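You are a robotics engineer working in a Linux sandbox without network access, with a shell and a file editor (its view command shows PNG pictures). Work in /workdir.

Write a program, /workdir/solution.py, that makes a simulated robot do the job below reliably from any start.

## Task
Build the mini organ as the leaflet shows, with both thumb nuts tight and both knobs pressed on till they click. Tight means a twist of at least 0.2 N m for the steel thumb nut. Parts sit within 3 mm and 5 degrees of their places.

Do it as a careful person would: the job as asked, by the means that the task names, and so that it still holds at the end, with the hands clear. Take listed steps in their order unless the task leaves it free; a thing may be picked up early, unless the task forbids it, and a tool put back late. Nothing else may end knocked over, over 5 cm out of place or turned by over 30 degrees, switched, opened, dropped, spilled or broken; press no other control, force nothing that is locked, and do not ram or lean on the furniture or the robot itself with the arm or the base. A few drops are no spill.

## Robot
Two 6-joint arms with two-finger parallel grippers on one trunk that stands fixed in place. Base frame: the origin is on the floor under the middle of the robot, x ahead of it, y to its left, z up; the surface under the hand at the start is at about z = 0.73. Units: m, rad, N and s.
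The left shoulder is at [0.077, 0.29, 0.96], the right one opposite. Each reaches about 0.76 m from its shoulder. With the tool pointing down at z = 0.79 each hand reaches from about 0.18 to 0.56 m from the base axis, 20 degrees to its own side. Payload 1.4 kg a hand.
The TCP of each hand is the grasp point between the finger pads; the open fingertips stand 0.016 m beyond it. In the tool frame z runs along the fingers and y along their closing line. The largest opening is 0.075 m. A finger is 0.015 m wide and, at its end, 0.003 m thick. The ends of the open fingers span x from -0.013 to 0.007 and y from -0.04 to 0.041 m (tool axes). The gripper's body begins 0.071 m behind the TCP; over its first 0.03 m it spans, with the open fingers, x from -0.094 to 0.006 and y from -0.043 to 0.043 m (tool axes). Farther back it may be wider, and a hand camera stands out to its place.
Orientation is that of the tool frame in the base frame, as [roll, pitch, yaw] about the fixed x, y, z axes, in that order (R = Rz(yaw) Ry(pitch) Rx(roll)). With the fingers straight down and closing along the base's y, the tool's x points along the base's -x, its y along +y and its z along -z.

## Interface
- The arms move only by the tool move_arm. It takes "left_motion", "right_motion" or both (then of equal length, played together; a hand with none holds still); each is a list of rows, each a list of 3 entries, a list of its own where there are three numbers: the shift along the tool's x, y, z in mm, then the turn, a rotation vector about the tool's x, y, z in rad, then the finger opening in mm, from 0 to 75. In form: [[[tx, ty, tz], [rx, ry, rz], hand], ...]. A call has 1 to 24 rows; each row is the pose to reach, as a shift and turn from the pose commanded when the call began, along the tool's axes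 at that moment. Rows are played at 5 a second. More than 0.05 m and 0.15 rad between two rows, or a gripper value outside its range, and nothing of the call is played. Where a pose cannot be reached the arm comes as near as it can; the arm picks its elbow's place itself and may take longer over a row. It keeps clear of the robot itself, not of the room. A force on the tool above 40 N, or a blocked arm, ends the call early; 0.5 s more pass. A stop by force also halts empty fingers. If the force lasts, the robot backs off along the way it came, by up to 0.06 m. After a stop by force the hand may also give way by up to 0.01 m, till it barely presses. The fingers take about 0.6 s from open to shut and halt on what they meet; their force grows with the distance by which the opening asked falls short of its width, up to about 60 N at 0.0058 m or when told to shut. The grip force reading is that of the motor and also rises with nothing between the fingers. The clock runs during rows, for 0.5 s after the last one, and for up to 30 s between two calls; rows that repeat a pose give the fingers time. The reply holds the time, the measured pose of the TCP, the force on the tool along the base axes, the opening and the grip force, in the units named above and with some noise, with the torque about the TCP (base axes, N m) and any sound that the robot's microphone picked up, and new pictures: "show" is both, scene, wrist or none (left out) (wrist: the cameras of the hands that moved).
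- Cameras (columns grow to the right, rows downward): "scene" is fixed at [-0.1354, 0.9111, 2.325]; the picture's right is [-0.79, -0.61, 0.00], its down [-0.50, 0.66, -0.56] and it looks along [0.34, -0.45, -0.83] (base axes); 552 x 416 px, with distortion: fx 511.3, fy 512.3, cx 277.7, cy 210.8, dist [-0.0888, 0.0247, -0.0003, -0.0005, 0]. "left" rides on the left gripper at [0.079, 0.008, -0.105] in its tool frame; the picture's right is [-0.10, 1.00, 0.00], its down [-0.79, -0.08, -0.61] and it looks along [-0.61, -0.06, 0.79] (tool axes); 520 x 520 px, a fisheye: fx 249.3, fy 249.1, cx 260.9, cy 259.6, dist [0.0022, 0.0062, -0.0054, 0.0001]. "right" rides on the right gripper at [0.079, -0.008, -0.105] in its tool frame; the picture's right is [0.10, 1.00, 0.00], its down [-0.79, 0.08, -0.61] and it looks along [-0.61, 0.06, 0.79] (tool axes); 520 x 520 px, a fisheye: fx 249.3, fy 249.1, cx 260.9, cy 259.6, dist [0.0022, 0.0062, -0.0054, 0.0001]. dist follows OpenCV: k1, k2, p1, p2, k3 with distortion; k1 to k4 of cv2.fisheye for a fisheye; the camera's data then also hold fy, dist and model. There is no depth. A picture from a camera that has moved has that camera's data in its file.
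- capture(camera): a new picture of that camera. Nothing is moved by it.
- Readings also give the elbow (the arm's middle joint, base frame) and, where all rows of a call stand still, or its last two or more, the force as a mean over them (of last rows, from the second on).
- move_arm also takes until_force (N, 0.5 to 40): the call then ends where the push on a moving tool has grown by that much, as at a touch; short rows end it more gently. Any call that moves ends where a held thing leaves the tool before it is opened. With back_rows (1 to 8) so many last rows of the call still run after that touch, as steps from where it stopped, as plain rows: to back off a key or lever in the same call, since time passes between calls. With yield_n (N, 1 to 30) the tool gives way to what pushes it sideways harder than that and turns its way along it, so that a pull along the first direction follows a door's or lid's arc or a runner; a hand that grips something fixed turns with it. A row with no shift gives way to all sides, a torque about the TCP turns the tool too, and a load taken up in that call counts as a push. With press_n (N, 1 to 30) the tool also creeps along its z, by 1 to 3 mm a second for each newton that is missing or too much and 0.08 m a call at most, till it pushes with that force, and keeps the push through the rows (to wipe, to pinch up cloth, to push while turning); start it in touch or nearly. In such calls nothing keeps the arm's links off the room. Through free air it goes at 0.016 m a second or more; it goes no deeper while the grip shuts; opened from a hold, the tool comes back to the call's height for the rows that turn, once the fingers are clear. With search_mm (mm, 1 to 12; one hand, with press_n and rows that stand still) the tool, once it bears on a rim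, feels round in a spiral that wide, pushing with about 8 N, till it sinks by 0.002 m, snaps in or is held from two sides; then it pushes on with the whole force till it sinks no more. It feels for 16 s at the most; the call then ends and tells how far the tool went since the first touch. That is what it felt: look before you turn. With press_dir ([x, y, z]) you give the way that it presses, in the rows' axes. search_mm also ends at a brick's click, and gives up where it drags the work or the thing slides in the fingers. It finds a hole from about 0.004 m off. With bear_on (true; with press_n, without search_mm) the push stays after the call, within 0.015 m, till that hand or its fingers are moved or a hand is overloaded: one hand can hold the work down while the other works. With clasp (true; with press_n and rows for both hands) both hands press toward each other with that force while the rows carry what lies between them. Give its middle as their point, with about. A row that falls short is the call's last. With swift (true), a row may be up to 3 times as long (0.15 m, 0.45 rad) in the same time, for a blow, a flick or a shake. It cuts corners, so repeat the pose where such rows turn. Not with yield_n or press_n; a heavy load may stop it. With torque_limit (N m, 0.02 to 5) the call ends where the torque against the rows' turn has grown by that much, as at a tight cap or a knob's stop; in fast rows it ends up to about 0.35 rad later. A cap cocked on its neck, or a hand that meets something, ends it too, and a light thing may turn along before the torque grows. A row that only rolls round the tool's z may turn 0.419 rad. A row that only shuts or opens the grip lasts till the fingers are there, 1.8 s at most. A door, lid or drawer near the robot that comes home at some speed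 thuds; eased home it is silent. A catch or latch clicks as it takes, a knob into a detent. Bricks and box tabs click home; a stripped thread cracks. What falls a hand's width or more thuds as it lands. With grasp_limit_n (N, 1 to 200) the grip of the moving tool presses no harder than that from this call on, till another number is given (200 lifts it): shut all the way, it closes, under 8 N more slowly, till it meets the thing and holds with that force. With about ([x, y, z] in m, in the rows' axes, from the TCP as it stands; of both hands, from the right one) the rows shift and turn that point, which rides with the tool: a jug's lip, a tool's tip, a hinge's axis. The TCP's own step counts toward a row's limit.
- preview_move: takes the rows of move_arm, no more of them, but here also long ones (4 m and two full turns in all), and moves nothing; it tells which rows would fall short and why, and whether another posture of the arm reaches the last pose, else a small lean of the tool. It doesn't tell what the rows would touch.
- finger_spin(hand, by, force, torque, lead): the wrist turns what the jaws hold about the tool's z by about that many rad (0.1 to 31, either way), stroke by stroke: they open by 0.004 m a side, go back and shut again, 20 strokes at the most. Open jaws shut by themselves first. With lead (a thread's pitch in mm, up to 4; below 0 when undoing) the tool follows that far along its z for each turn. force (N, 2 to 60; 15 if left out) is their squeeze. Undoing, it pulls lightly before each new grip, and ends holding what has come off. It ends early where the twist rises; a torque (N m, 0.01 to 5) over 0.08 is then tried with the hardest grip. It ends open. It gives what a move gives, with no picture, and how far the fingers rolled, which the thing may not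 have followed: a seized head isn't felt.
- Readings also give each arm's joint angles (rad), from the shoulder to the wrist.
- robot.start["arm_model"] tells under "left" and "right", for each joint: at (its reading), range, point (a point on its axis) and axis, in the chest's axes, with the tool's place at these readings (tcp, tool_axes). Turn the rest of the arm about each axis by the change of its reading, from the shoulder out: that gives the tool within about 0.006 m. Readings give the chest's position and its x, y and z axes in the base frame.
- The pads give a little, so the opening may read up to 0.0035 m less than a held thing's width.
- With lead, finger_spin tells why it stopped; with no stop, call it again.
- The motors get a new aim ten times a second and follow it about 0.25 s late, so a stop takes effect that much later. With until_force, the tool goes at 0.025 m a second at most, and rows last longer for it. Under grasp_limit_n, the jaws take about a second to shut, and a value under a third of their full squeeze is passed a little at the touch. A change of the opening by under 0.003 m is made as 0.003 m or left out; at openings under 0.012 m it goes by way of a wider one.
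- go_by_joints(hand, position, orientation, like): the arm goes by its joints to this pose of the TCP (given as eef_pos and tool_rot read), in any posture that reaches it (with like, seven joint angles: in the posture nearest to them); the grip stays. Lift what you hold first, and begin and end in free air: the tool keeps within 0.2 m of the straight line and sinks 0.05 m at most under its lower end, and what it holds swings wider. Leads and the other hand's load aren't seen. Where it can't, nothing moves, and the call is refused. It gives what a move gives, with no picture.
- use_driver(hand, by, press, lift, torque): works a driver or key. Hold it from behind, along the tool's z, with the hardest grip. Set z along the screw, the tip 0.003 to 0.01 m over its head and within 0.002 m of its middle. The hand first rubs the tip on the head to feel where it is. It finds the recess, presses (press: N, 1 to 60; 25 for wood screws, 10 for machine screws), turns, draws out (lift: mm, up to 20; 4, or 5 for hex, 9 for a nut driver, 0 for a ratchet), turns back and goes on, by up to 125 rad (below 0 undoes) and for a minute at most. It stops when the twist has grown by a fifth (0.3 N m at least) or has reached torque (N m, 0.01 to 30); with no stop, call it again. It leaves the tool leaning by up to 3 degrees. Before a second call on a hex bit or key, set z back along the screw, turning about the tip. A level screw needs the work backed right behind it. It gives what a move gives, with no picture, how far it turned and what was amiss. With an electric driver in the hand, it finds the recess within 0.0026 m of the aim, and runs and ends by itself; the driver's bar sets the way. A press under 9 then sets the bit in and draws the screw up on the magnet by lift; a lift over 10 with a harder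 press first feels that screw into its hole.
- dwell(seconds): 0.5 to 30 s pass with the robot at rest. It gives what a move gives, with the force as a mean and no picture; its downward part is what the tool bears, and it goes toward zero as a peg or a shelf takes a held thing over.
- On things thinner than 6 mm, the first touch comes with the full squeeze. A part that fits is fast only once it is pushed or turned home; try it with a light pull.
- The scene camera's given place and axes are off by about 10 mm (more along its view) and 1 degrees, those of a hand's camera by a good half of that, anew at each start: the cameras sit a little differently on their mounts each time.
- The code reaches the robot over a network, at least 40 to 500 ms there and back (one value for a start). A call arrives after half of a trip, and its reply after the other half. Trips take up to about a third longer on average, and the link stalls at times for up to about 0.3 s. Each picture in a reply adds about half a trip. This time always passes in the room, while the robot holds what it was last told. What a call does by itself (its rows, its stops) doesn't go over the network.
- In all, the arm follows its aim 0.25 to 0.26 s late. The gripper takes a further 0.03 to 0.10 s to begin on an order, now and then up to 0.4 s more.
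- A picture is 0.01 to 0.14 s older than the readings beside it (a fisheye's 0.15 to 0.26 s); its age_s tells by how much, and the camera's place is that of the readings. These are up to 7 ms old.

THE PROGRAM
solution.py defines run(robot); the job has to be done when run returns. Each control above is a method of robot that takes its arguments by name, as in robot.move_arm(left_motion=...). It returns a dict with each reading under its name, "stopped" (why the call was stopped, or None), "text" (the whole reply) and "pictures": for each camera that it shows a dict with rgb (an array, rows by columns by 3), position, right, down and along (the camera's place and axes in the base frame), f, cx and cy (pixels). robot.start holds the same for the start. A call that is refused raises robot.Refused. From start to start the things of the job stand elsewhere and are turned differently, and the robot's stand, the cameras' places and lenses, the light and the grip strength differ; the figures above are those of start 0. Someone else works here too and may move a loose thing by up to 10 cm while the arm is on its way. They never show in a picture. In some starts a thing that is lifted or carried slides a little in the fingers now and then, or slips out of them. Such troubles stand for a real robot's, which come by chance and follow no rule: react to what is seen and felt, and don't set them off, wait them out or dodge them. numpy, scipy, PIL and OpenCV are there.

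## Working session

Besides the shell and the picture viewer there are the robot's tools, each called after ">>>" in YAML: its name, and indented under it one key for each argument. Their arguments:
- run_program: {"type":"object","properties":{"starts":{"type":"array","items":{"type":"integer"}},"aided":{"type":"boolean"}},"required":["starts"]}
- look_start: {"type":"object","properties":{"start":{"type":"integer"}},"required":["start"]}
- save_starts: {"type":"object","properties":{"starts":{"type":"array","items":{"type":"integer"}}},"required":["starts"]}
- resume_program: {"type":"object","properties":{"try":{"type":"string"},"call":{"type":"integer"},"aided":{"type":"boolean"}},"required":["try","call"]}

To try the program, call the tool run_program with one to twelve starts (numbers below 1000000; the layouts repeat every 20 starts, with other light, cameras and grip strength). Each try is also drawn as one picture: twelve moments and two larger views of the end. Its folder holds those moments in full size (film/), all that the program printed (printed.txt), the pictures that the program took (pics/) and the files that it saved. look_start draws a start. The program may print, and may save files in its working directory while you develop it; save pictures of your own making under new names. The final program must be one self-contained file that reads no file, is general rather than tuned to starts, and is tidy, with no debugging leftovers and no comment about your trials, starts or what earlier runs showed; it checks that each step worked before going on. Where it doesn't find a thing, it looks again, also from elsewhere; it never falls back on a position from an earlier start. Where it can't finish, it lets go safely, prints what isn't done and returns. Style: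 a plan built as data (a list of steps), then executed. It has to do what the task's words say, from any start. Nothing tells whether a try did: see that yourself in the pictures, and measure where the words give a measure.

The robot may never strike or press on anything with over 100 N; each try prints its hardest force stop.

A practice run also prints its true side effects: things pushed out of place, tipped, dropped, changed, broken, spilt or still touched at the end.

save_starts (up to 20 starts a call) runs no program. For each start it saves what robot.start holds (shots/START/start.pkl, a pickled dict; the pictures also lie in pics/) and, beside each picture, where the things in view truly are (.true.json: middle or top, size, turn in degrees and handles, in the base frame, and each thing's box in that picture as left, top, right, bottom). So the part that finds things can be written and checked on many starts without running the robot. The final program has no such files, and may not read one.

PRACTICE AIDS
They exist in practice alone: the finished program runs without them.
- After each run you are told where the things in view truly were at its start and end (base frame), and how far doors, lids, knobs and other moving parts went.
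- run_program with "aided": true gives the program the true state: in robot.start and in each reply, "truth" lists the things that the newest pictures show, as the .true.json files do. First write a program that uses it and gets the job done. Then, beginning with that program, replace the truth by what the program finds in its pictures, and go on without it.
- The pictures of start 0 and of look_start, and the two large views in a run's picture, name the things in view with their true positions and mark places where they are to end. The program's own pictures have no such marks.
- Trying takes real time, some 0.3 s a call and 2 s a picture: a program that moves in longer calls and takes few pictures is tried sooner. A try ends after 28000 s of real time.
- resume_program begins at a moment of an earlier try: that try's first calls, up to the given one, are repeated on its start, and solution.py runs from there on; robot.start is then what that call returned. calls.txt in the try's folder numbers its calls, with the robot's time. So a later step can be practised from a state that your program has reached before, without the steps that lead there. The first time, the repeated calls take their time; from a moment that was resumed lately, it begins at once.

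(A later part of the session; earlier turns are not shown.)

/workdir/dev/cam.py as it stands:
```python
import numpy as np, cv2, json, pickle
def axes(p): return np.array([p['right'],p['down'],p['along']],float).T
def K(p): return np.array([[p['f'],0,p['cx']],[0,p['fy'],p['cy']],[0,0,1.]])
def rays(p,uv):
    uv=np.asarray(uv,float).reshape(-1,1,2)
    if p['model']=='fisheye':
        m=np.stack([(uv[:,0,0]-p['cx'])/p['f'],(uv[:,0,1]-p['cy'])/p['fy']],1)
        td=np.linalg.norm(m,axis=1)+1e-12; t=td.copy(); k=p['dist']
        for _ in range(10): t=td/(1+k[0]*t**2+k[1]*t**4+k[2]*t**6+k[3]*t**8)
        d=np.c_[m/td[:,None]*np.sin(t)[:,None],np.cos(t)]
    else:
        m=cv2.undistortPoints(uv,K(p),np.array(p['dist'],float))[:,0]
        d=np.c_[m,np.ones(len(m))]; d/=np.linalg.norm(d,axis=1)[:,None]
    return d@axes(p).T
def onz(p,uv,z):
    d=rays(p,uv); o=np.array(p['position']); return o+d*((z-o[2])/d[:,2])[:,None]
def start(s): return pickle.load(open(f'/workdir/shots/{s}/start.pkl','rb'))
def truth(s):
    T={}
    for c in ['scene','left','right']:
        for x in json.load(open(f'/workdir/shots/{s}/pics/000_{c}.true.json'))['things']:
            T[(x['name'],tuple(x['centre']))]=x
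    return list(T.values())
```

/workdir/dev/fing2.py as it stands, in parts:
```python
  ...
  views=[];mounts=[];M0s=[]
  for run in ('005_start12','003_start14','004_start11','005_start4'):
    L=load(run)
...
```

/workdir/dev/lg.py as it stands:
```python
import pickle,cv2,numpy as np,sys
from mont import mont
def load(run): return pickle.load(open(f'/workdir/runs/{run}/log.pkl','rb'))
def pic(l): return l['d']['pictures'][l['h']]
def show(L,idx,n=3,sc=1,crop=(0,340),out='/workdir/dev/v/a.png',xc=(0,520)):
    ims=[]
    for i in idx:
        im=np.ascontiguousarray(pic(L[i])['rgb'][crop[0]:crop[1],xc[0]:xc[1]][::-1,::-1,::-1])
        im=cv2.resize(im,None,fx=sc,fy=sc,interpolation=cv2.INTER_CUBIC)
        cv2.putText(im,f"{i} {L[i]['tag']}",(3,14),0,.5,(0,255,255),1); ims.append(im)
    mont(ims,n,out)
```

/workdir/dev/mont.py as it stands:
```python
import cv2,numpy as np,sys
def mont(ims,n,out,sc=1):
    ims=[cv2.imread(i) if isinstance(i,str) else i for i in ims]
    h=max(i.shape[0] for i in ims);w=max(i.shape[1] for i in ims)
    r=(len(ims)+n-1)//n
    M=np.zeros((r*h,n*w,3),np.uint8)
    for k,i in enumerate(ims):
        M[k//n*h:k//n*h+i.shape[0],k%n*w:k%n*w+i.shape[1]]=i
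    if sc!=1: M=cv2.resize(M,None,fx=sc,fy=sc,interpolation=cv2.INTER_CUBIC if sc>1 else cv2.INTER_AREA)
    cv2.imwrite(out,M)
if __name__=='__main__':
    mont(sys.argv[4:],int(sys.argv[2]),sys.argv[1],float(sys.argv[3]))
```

View /workdir/dev/v/a.png

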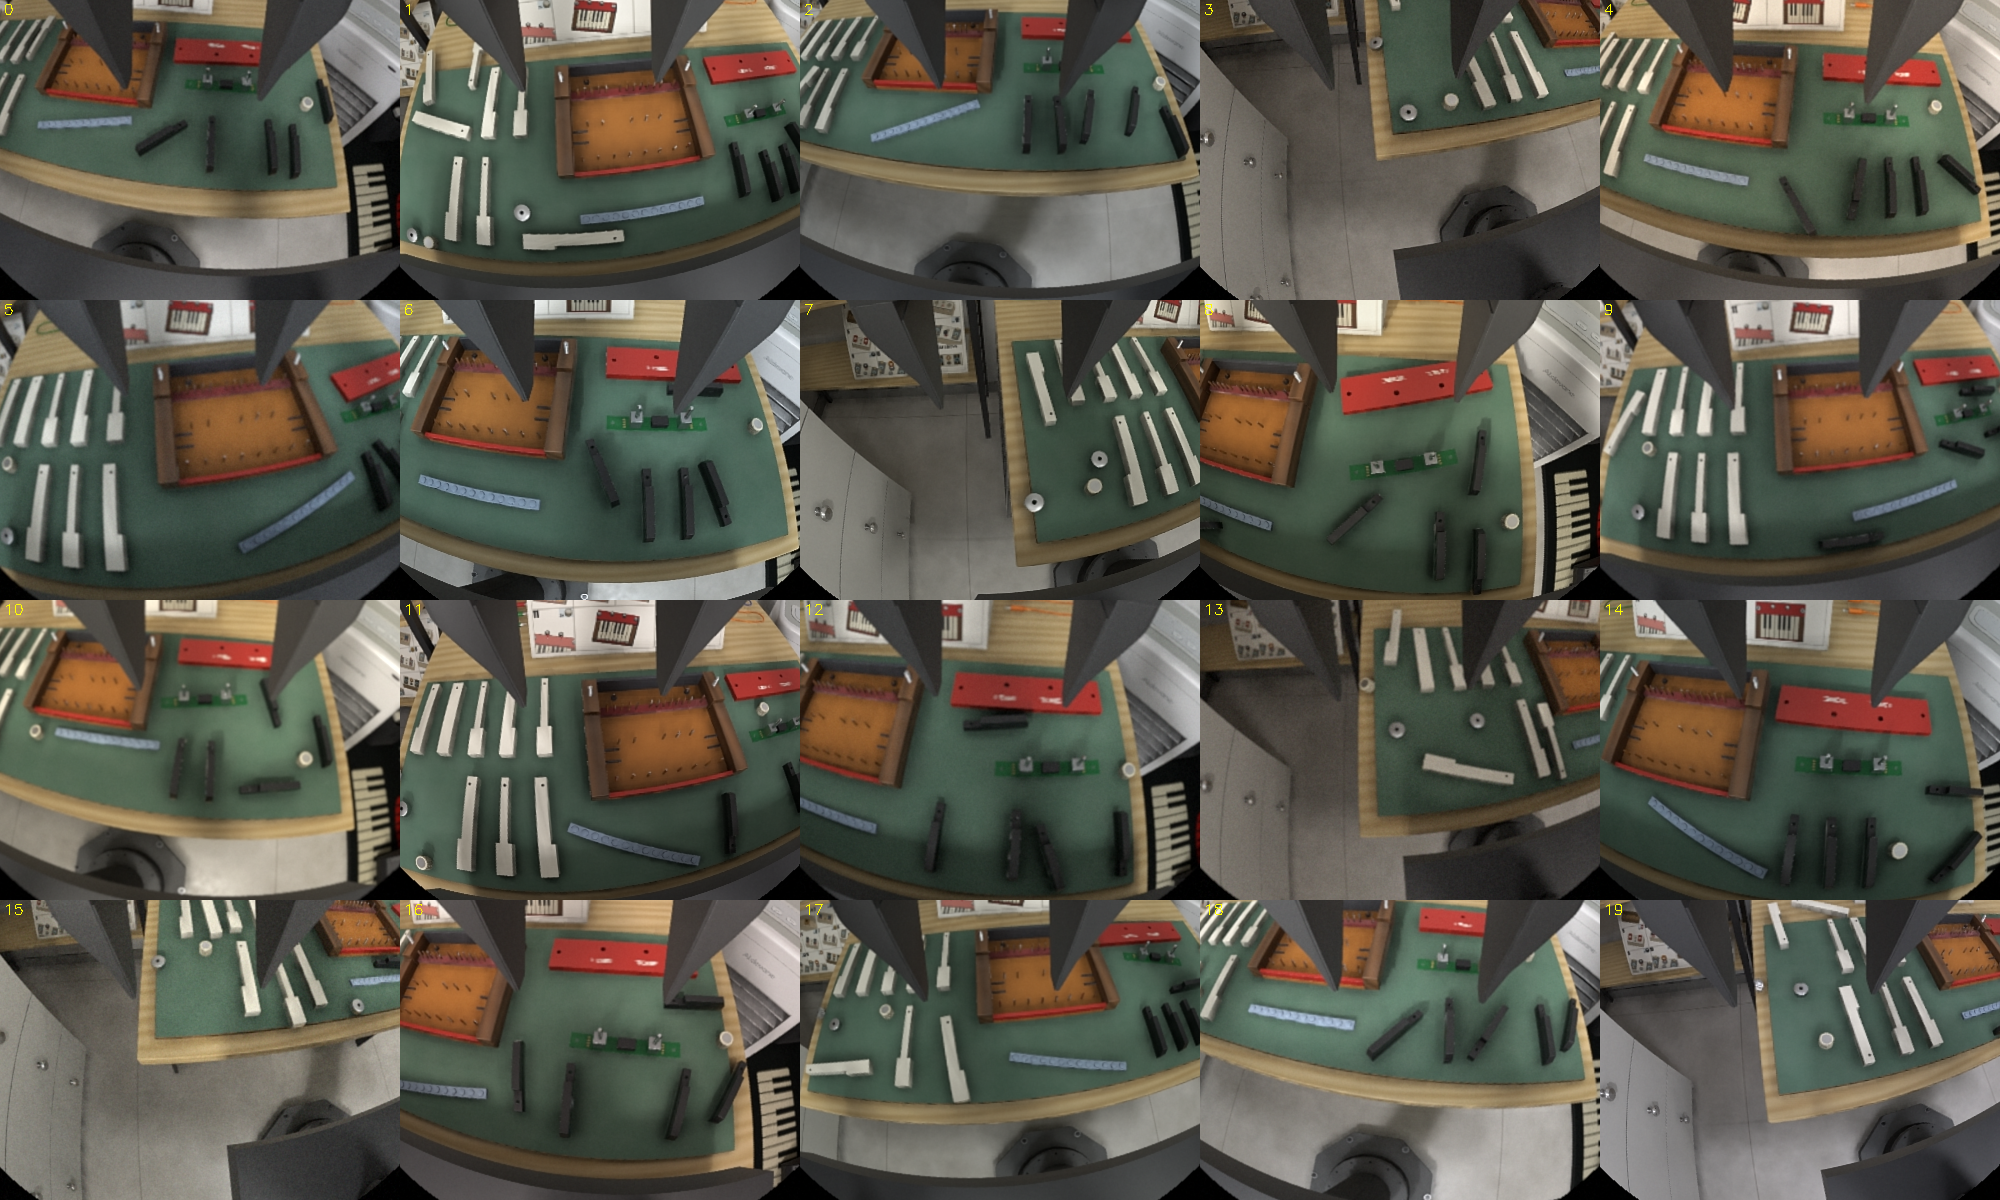

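```bash
cd /workdir/dev && cat > col.py <<'E'
import cam,cv2,numpy as np
from mont import mont
from lg import *
def chroma(rgb):
    g=np.log(cv2.GaussianBlur(rgb.astype(np.float32),(0,0),1)+8)
    return np.dstack([g[...,0]-g[...,1],g[...,2]-g[...,1],g[...,1]])
def plot(C,RGB,a,b,xr,yr):
    im=np.full((600,900,3),255,np.uint8)
    x=((C[:,a]-xr[0])/(xr[1]-xr[0])*900).astype(int).clip(0,899);y=(599-(C[:,b]-yr[0])/(yr[1]-yr[0])*600).astype(int).clip(0,599)
    im[y,x]=RGB[:,::-1]
    for t in np.arange(-3,6,.2):
        X=int((t-xr[0])/(xr[1]-xr[0])*900);Y=int(599-(t-yr[0])/(yr[1]-yr[0])*600)
        cv2.line(im,(X,0),(X,599),(255,200,200),1);cv2.line(im,(0,Y),(899,Y),(255,200,200),1);cv2.putText(im,'%.1f'%t,(X,590),0,.4,0);cv2.putText(im,'%.1f'%t,(0,Y),0,.4,0)
    return im
out=[]
for pics in ([cam.start(s)['pictures'][h] for s in range(20) for h in('left','right')],[pic(l) for l in load('004_start11')[12:] if l['d'].get('pictures')]):
  Cs=[];Rs=[];M=[]
  for p in pics:
    c=chroma(p['rgb']);vv,uu=np.mgrid[20:340,:520]; uv=np.c_[uu.ravel(),vv.ravel()]
    X=cam.onz(p,uv,.738);C=c[vv.ravel(),uu.ravel()]
    g=cv2.morphologyEx(c,cv2.MORPH_GRADIENT,np.ones((3,3))).max(2)[vv.ravel(),uu.ravel()]
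    mat=(abs(C[:,0]+.35)<.15)&(abs(C[:,1]+.15)<.15)&(g<.15);m=np.median(C[mat],0);M.append(m)
    lo,hi=np.percentile(X[mat],[1,99],axis=0)
    ok=(X[:,:2]>lo[:2]-.01).all(1)&(X[:,:2]<hi[:2]+.01).all(1)&(g<.18)&(uv[:,1]<215)&(np.hypot(*(uv-260).T)<265)
    Cs.append(C[ok]-m);Rs.append(p['rgb'][vv.ravel(),uu.ravel()][ok])
  print(np.round(M,2).T.tolist())
  C=np.vstack(Cs);R=np.vstack(Rs);i=np.random.permutation(len(C))[:150000]
  out+=[plot(C[i],R[i],0,1,(-.9,2),(-1.1,.8)),plot(C[i],R[i],0,2,(-.9,2),(-1.8,1.4))]
mont(out,2,'v/a.png')
for s in range(20): print(s,[(t['name'][:7],t['yaw']) for t in cam.truth(s) if t['name'][:3] in('con','enc','top')],end='; ')
E
python col.py
```

```text
[[-0.2199999988079071, -0.2199999988079071, -0.2199999988079071, -0.25999999046325684, -0.20999999344348907, -0.23999999463558197, -0.20000000298023224, -0.20000000298023224, -0.20000000298023224, -0.2199999988079071, -0.23999999463558197, -0.23000000417232513, -0.23000000417232513, -0.25999999046325684, -0.2199999988079071, -0.23999999463558197, -0.20000000298023224, -0.20999999344348907, -0.20999999344348907, -0.23000000417232513, -0.2199999988079071, -0.20000000298023224, -0.20999999344348907, -0.23000000417232513, -0.23000000417232513, -0.2199999988079071, -0.20999999344348907, -0.2199999988079071, -0.20999999344348907, -0.23999999463558197, -0.20999999344348907, -0.20999999344348907, -0.2199999988079071, -0.2199999988079071, -0.23000000417232513, -0.23000000417232513, -0.2199999988079071, -0.2199999988079071, -0.2199999988079071, -0.25], [-0.12999999523162842, -0.14000000059604645, -0.15000000596046448, -0.12999999523162842, -0.17000000178813934, -0.11999999731779099, -0.18000000715255737, -0.18000000715255737, -0.20999999344348907, -0.23999999463558197, -0.10999999940395355, -0.10999999940395355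, -0.15000000596046448, -0.11999999731779099, -0.17000000178813934, -0.15000000596046448, -0.18000000715255737, -0.20000000298023224, -0.12999999523162842, -0.09000000357627869, -0.20999999344348907, -0.20999999344348907, -0.15000000596046448, -0.11999999731779099, -0.1599999964237213, -0.15000000596046448, -0.1899999976158142, -0.2199999988079071, -0.1599999964237213, -0.14000000059604645, -0.17000000178813934, -0.18000000715255737, -0.11999999731779099, -0.20999999344348907, -0.1599999964237213, -0.1599999964237213, -0.15000000596046448, -0.14000000059604645, -0.10000000149011612, -0.11999999731779099], [4.630000114440918, 4.559999942779541, 4.570000171661377, 4.420000076293945, 4.420000076293945, 4.590000152587891, 4.5, 4.710000038146973, 4.53000020980835, 4.659999847412109, 4.409999847412109, 4.380000114440918, 4.420000076293945, 4.599999904632568, 4.409999847412109, 4.710000038146973, 4.610000133514404, 4.53000020980835, 4.480000019073486, 4.599999904632568, 4.340000152587891, 4.71999979019165, 4.460000038146973, 4.519999980926514, 4.5, 4.440000057220459, 4.289999961853027, 4.539999961853027, 4.570000171661377, 4.380000114440918, 4.760000228881836, 4.829999923706055, 4.510000228881836, 4.429999828338623, 4.510000228881836, 4.690000057220459, 4.769999980926514, 4.789999961853027, 4.639999866485596, 4.739999771118164]]
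[[-0.20999999344348907, -0.20999999344348907, -0.20999999344348907, -0.20999999344348907, -0.20999999344348907, -0.20999999344348907, -0.20999999344348907, -0.20999999344348907, -0.20999999344348907, -0.20000000298023224, -0.20000000298023224, -0.20000000298023224, -0.20999999344348907, -0.20999999344348907, -0.20999999344348907, -0.20000000298023224, -0.20999999344348907, -0.20999999344348907, -0.20999999344348907, -0.20000000298023224, -0.20999999344348907, -0.20000000298023224, -0.20000000298023224, -0.20000000298023224, -0.20000000298023224, -0.20000000298023224, -0.20000000298023224, -0.20000000298023224, -0.20000000298023224, -0.20999999344348907, -0.20999999344348907, -0.20000000298023224, -0.20999999344348907, -0.20999999344348907, -0.20999999344348907, -0.20999999344348907, -0.23000000417232513, -0.2199999988079071, -0.2199999988079071, -0.23000000417232513, -0.23000000417232513, -0.23000000417232513, -0.23000000417232513, -0.2199999988079071, -0.23000000417232513, -0.23000000417232513, -0.23000000417232513, -0.23000000417232513, -0.23000000417232513, -0.23000000417232513, -0.23000000417232513, -0.23000000417232513, -0.20999999344348907, -0.20999999344348907, -0.20999999344348907, -0.20999999344348907], [-0.15000000596046448, -0.15000000596046448, -0.15000000596046448, -0.15000000596046448, -0.14000000059604645, -0.14000000059604645, -0.15000000596046448, -0.15000000596046448, -0.15000000596046448, -0.15000000596046448, -0.15000000596046448, -0.15000000596046448, -0.15000000596046448, -0.14000000059604645, -0.15000000596046448, -0.15000000596046448, -0.15000000596046448, -0.15000000596046448, -0.15000000596046448, -0.15000000596046448, -0.15000000596046448, -0.15000000596046448, -0.15000000596046448, -0.15000000596046448, -0.15000000596046448, -0.15000000596046448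, -0.15000000596046448, -0.15000000596046448, -0.15000000596046448, -0.15000000596046448, -0.15000000596046448, -0.15000000596046448, -0.15000000596046448, -0.15000000596046448, -0.15000000596046448, -0.15000000596046448, -0.10999999940395355, -0.10999999940395355, -0.11999999731779099, -0.10999999940395355, -0.10999999940395355, -0.10999999940395355, -0.10999999940395355, -0.10999999940395355, -0.10999999940395355, -0.10999999940395355, -0.11999999731779099, -0.10999999940395355, -0.10999999940395355, -0.10999999940395355, -0.10999999940395355, -0.10999999940395355, -0.15000000596046448, -0.1599999964237213, -0.15000000596046448, -0.1599999964237213], [4.710000038146973, 4.539999961853027, 4.610000133514404, 4.449999809265137, 4.730000019073486, 4.570000171661377, 4.489999771118164, 4.670000076293945, 4.409999847412109, 4.389999866485596, 4.429999828338623, 4.340000152587891, 4.539999961853027, 4.429999828338623, 4.590000152587891, 4.380000114440918, 4.489999771118164, 4.400000095367432, 4.559999942779541, 4.5, 4.440000057220459, 4.53000020980835, 4.599999904632568, 4.429999828338623, 4.599999904632568, 4.590000152587891, 4.510000228881836, 4.659999847412109, 4.550000190734863, 4.769999980926514, 4.550000190734863, 4.380000114440918, 4.610000133514404, 4.460000038146973, 4.400000095367432, 4.650000095367432, 4.590000152587891, 4.630000114440918, 4.510000228881836, 4.710000038146973, 4.480000019073486, 4.349999904632568, 4.599999904632568, 4.650000095367432, 4.650000095367432, 4.449999809265137, 4.489999771118164, 4.590000152587891, 4.420000076293945, 4.260000228881836, 4.340000152587891, 4.590000152587891, 4.389999866485596, 4.110000133514404, 4.269999980926514, 3.869999885559082]]
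0 [('contact', -77.0), ('encoder', -89.0)]; 1 [('contact', -90.0), ('encoder', -90.0)]; 2 [('contact', -64.0), ('encoder', -90.0)]; 3 [('contact', -90.0), ('encoder', -96.0)]; 4 [('contact', -92.0), ('encoder', -90.0)]; 5 [('contact', -73.0), ('encoder', -90.0)]; 6 [('contact', -90.0), ('encoder', -90.0)]; 7 [('contact', -90.0), ('encoder', -90.0)]; 8 [('contact', -90.0), ('encoder', 103.0)]; 9 [('contact', 94.0), ('encoder', -90.0)]; 10 [('contact', 91.0), ('encoder', -82.0)]; 11 [('contact', -115.0), ('encoder', -90.0)]; 12 [('contact', -90.0), ('encoder', 92.0)]; 13 [('contact', -90.0), ('encoder', -93.0)]; 14 [('contact', -110.0), ('encoder', -90.0)]; 15 [('contact', -90.0), ('encoder', -100.0)]; 16 [('contact', -81.0), ('encoder', -94.0)]; 17 [('contact', -104.0), ('encoder', -102.0)]; 18 [('contact', -90.0), ('encoder', -90.0)]; 19 [('contact', -91.0), ('encoder', -91.0)]; 
```

View /workdir/dev/v/a.png

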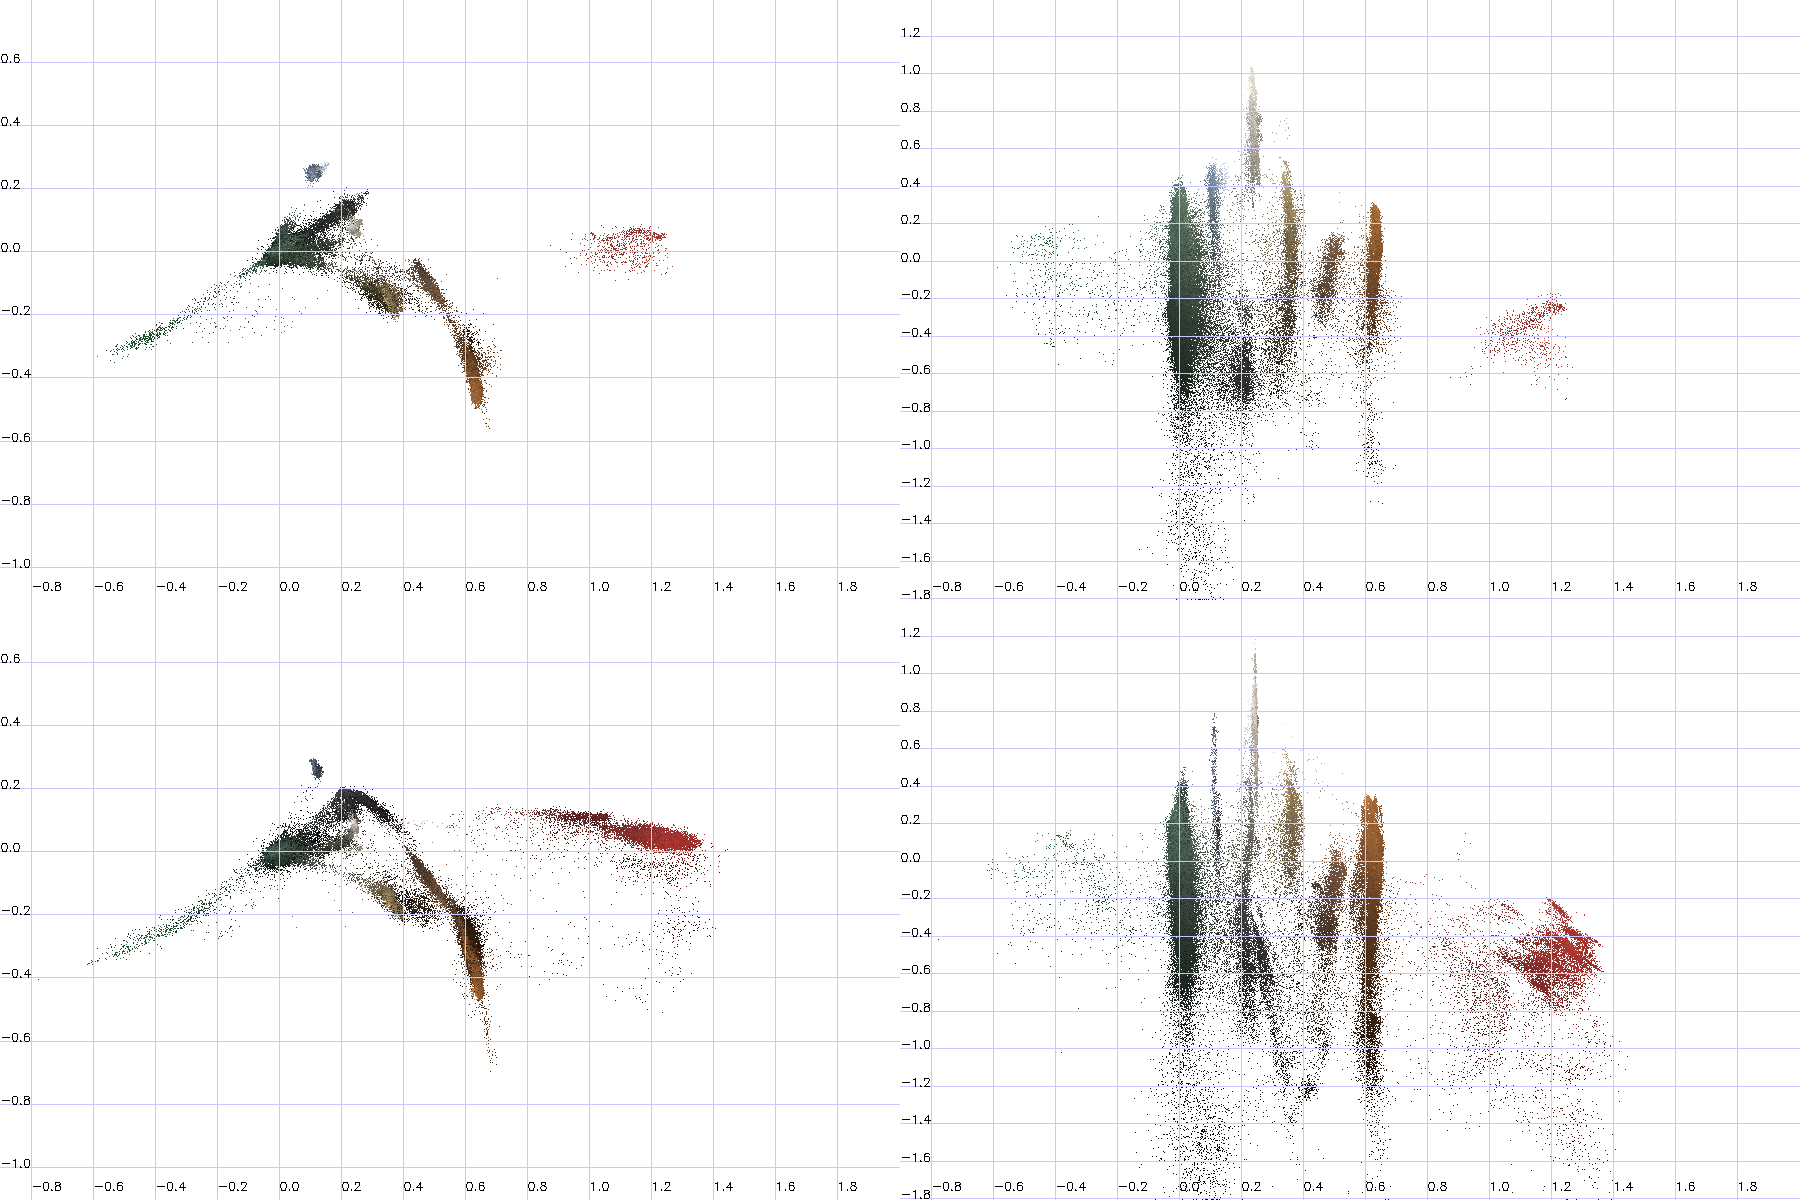

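```bash
cd /workdir/dev && python -c "
from lg import *
L=load('004_start11')
show(L,[51,53,54,56,57,60,61,44,46],3,1.6,(0,300),xc=(60,460))
print(pic(L[59])['rgb'][100:120,100:120].mean((0,1)),pic(L[45])['rgb'][100:120,200:220].mean((0,1)))
"
```

```text
[60.67   79.6725 69.0925] [62.14   76.995  65.2375]
```

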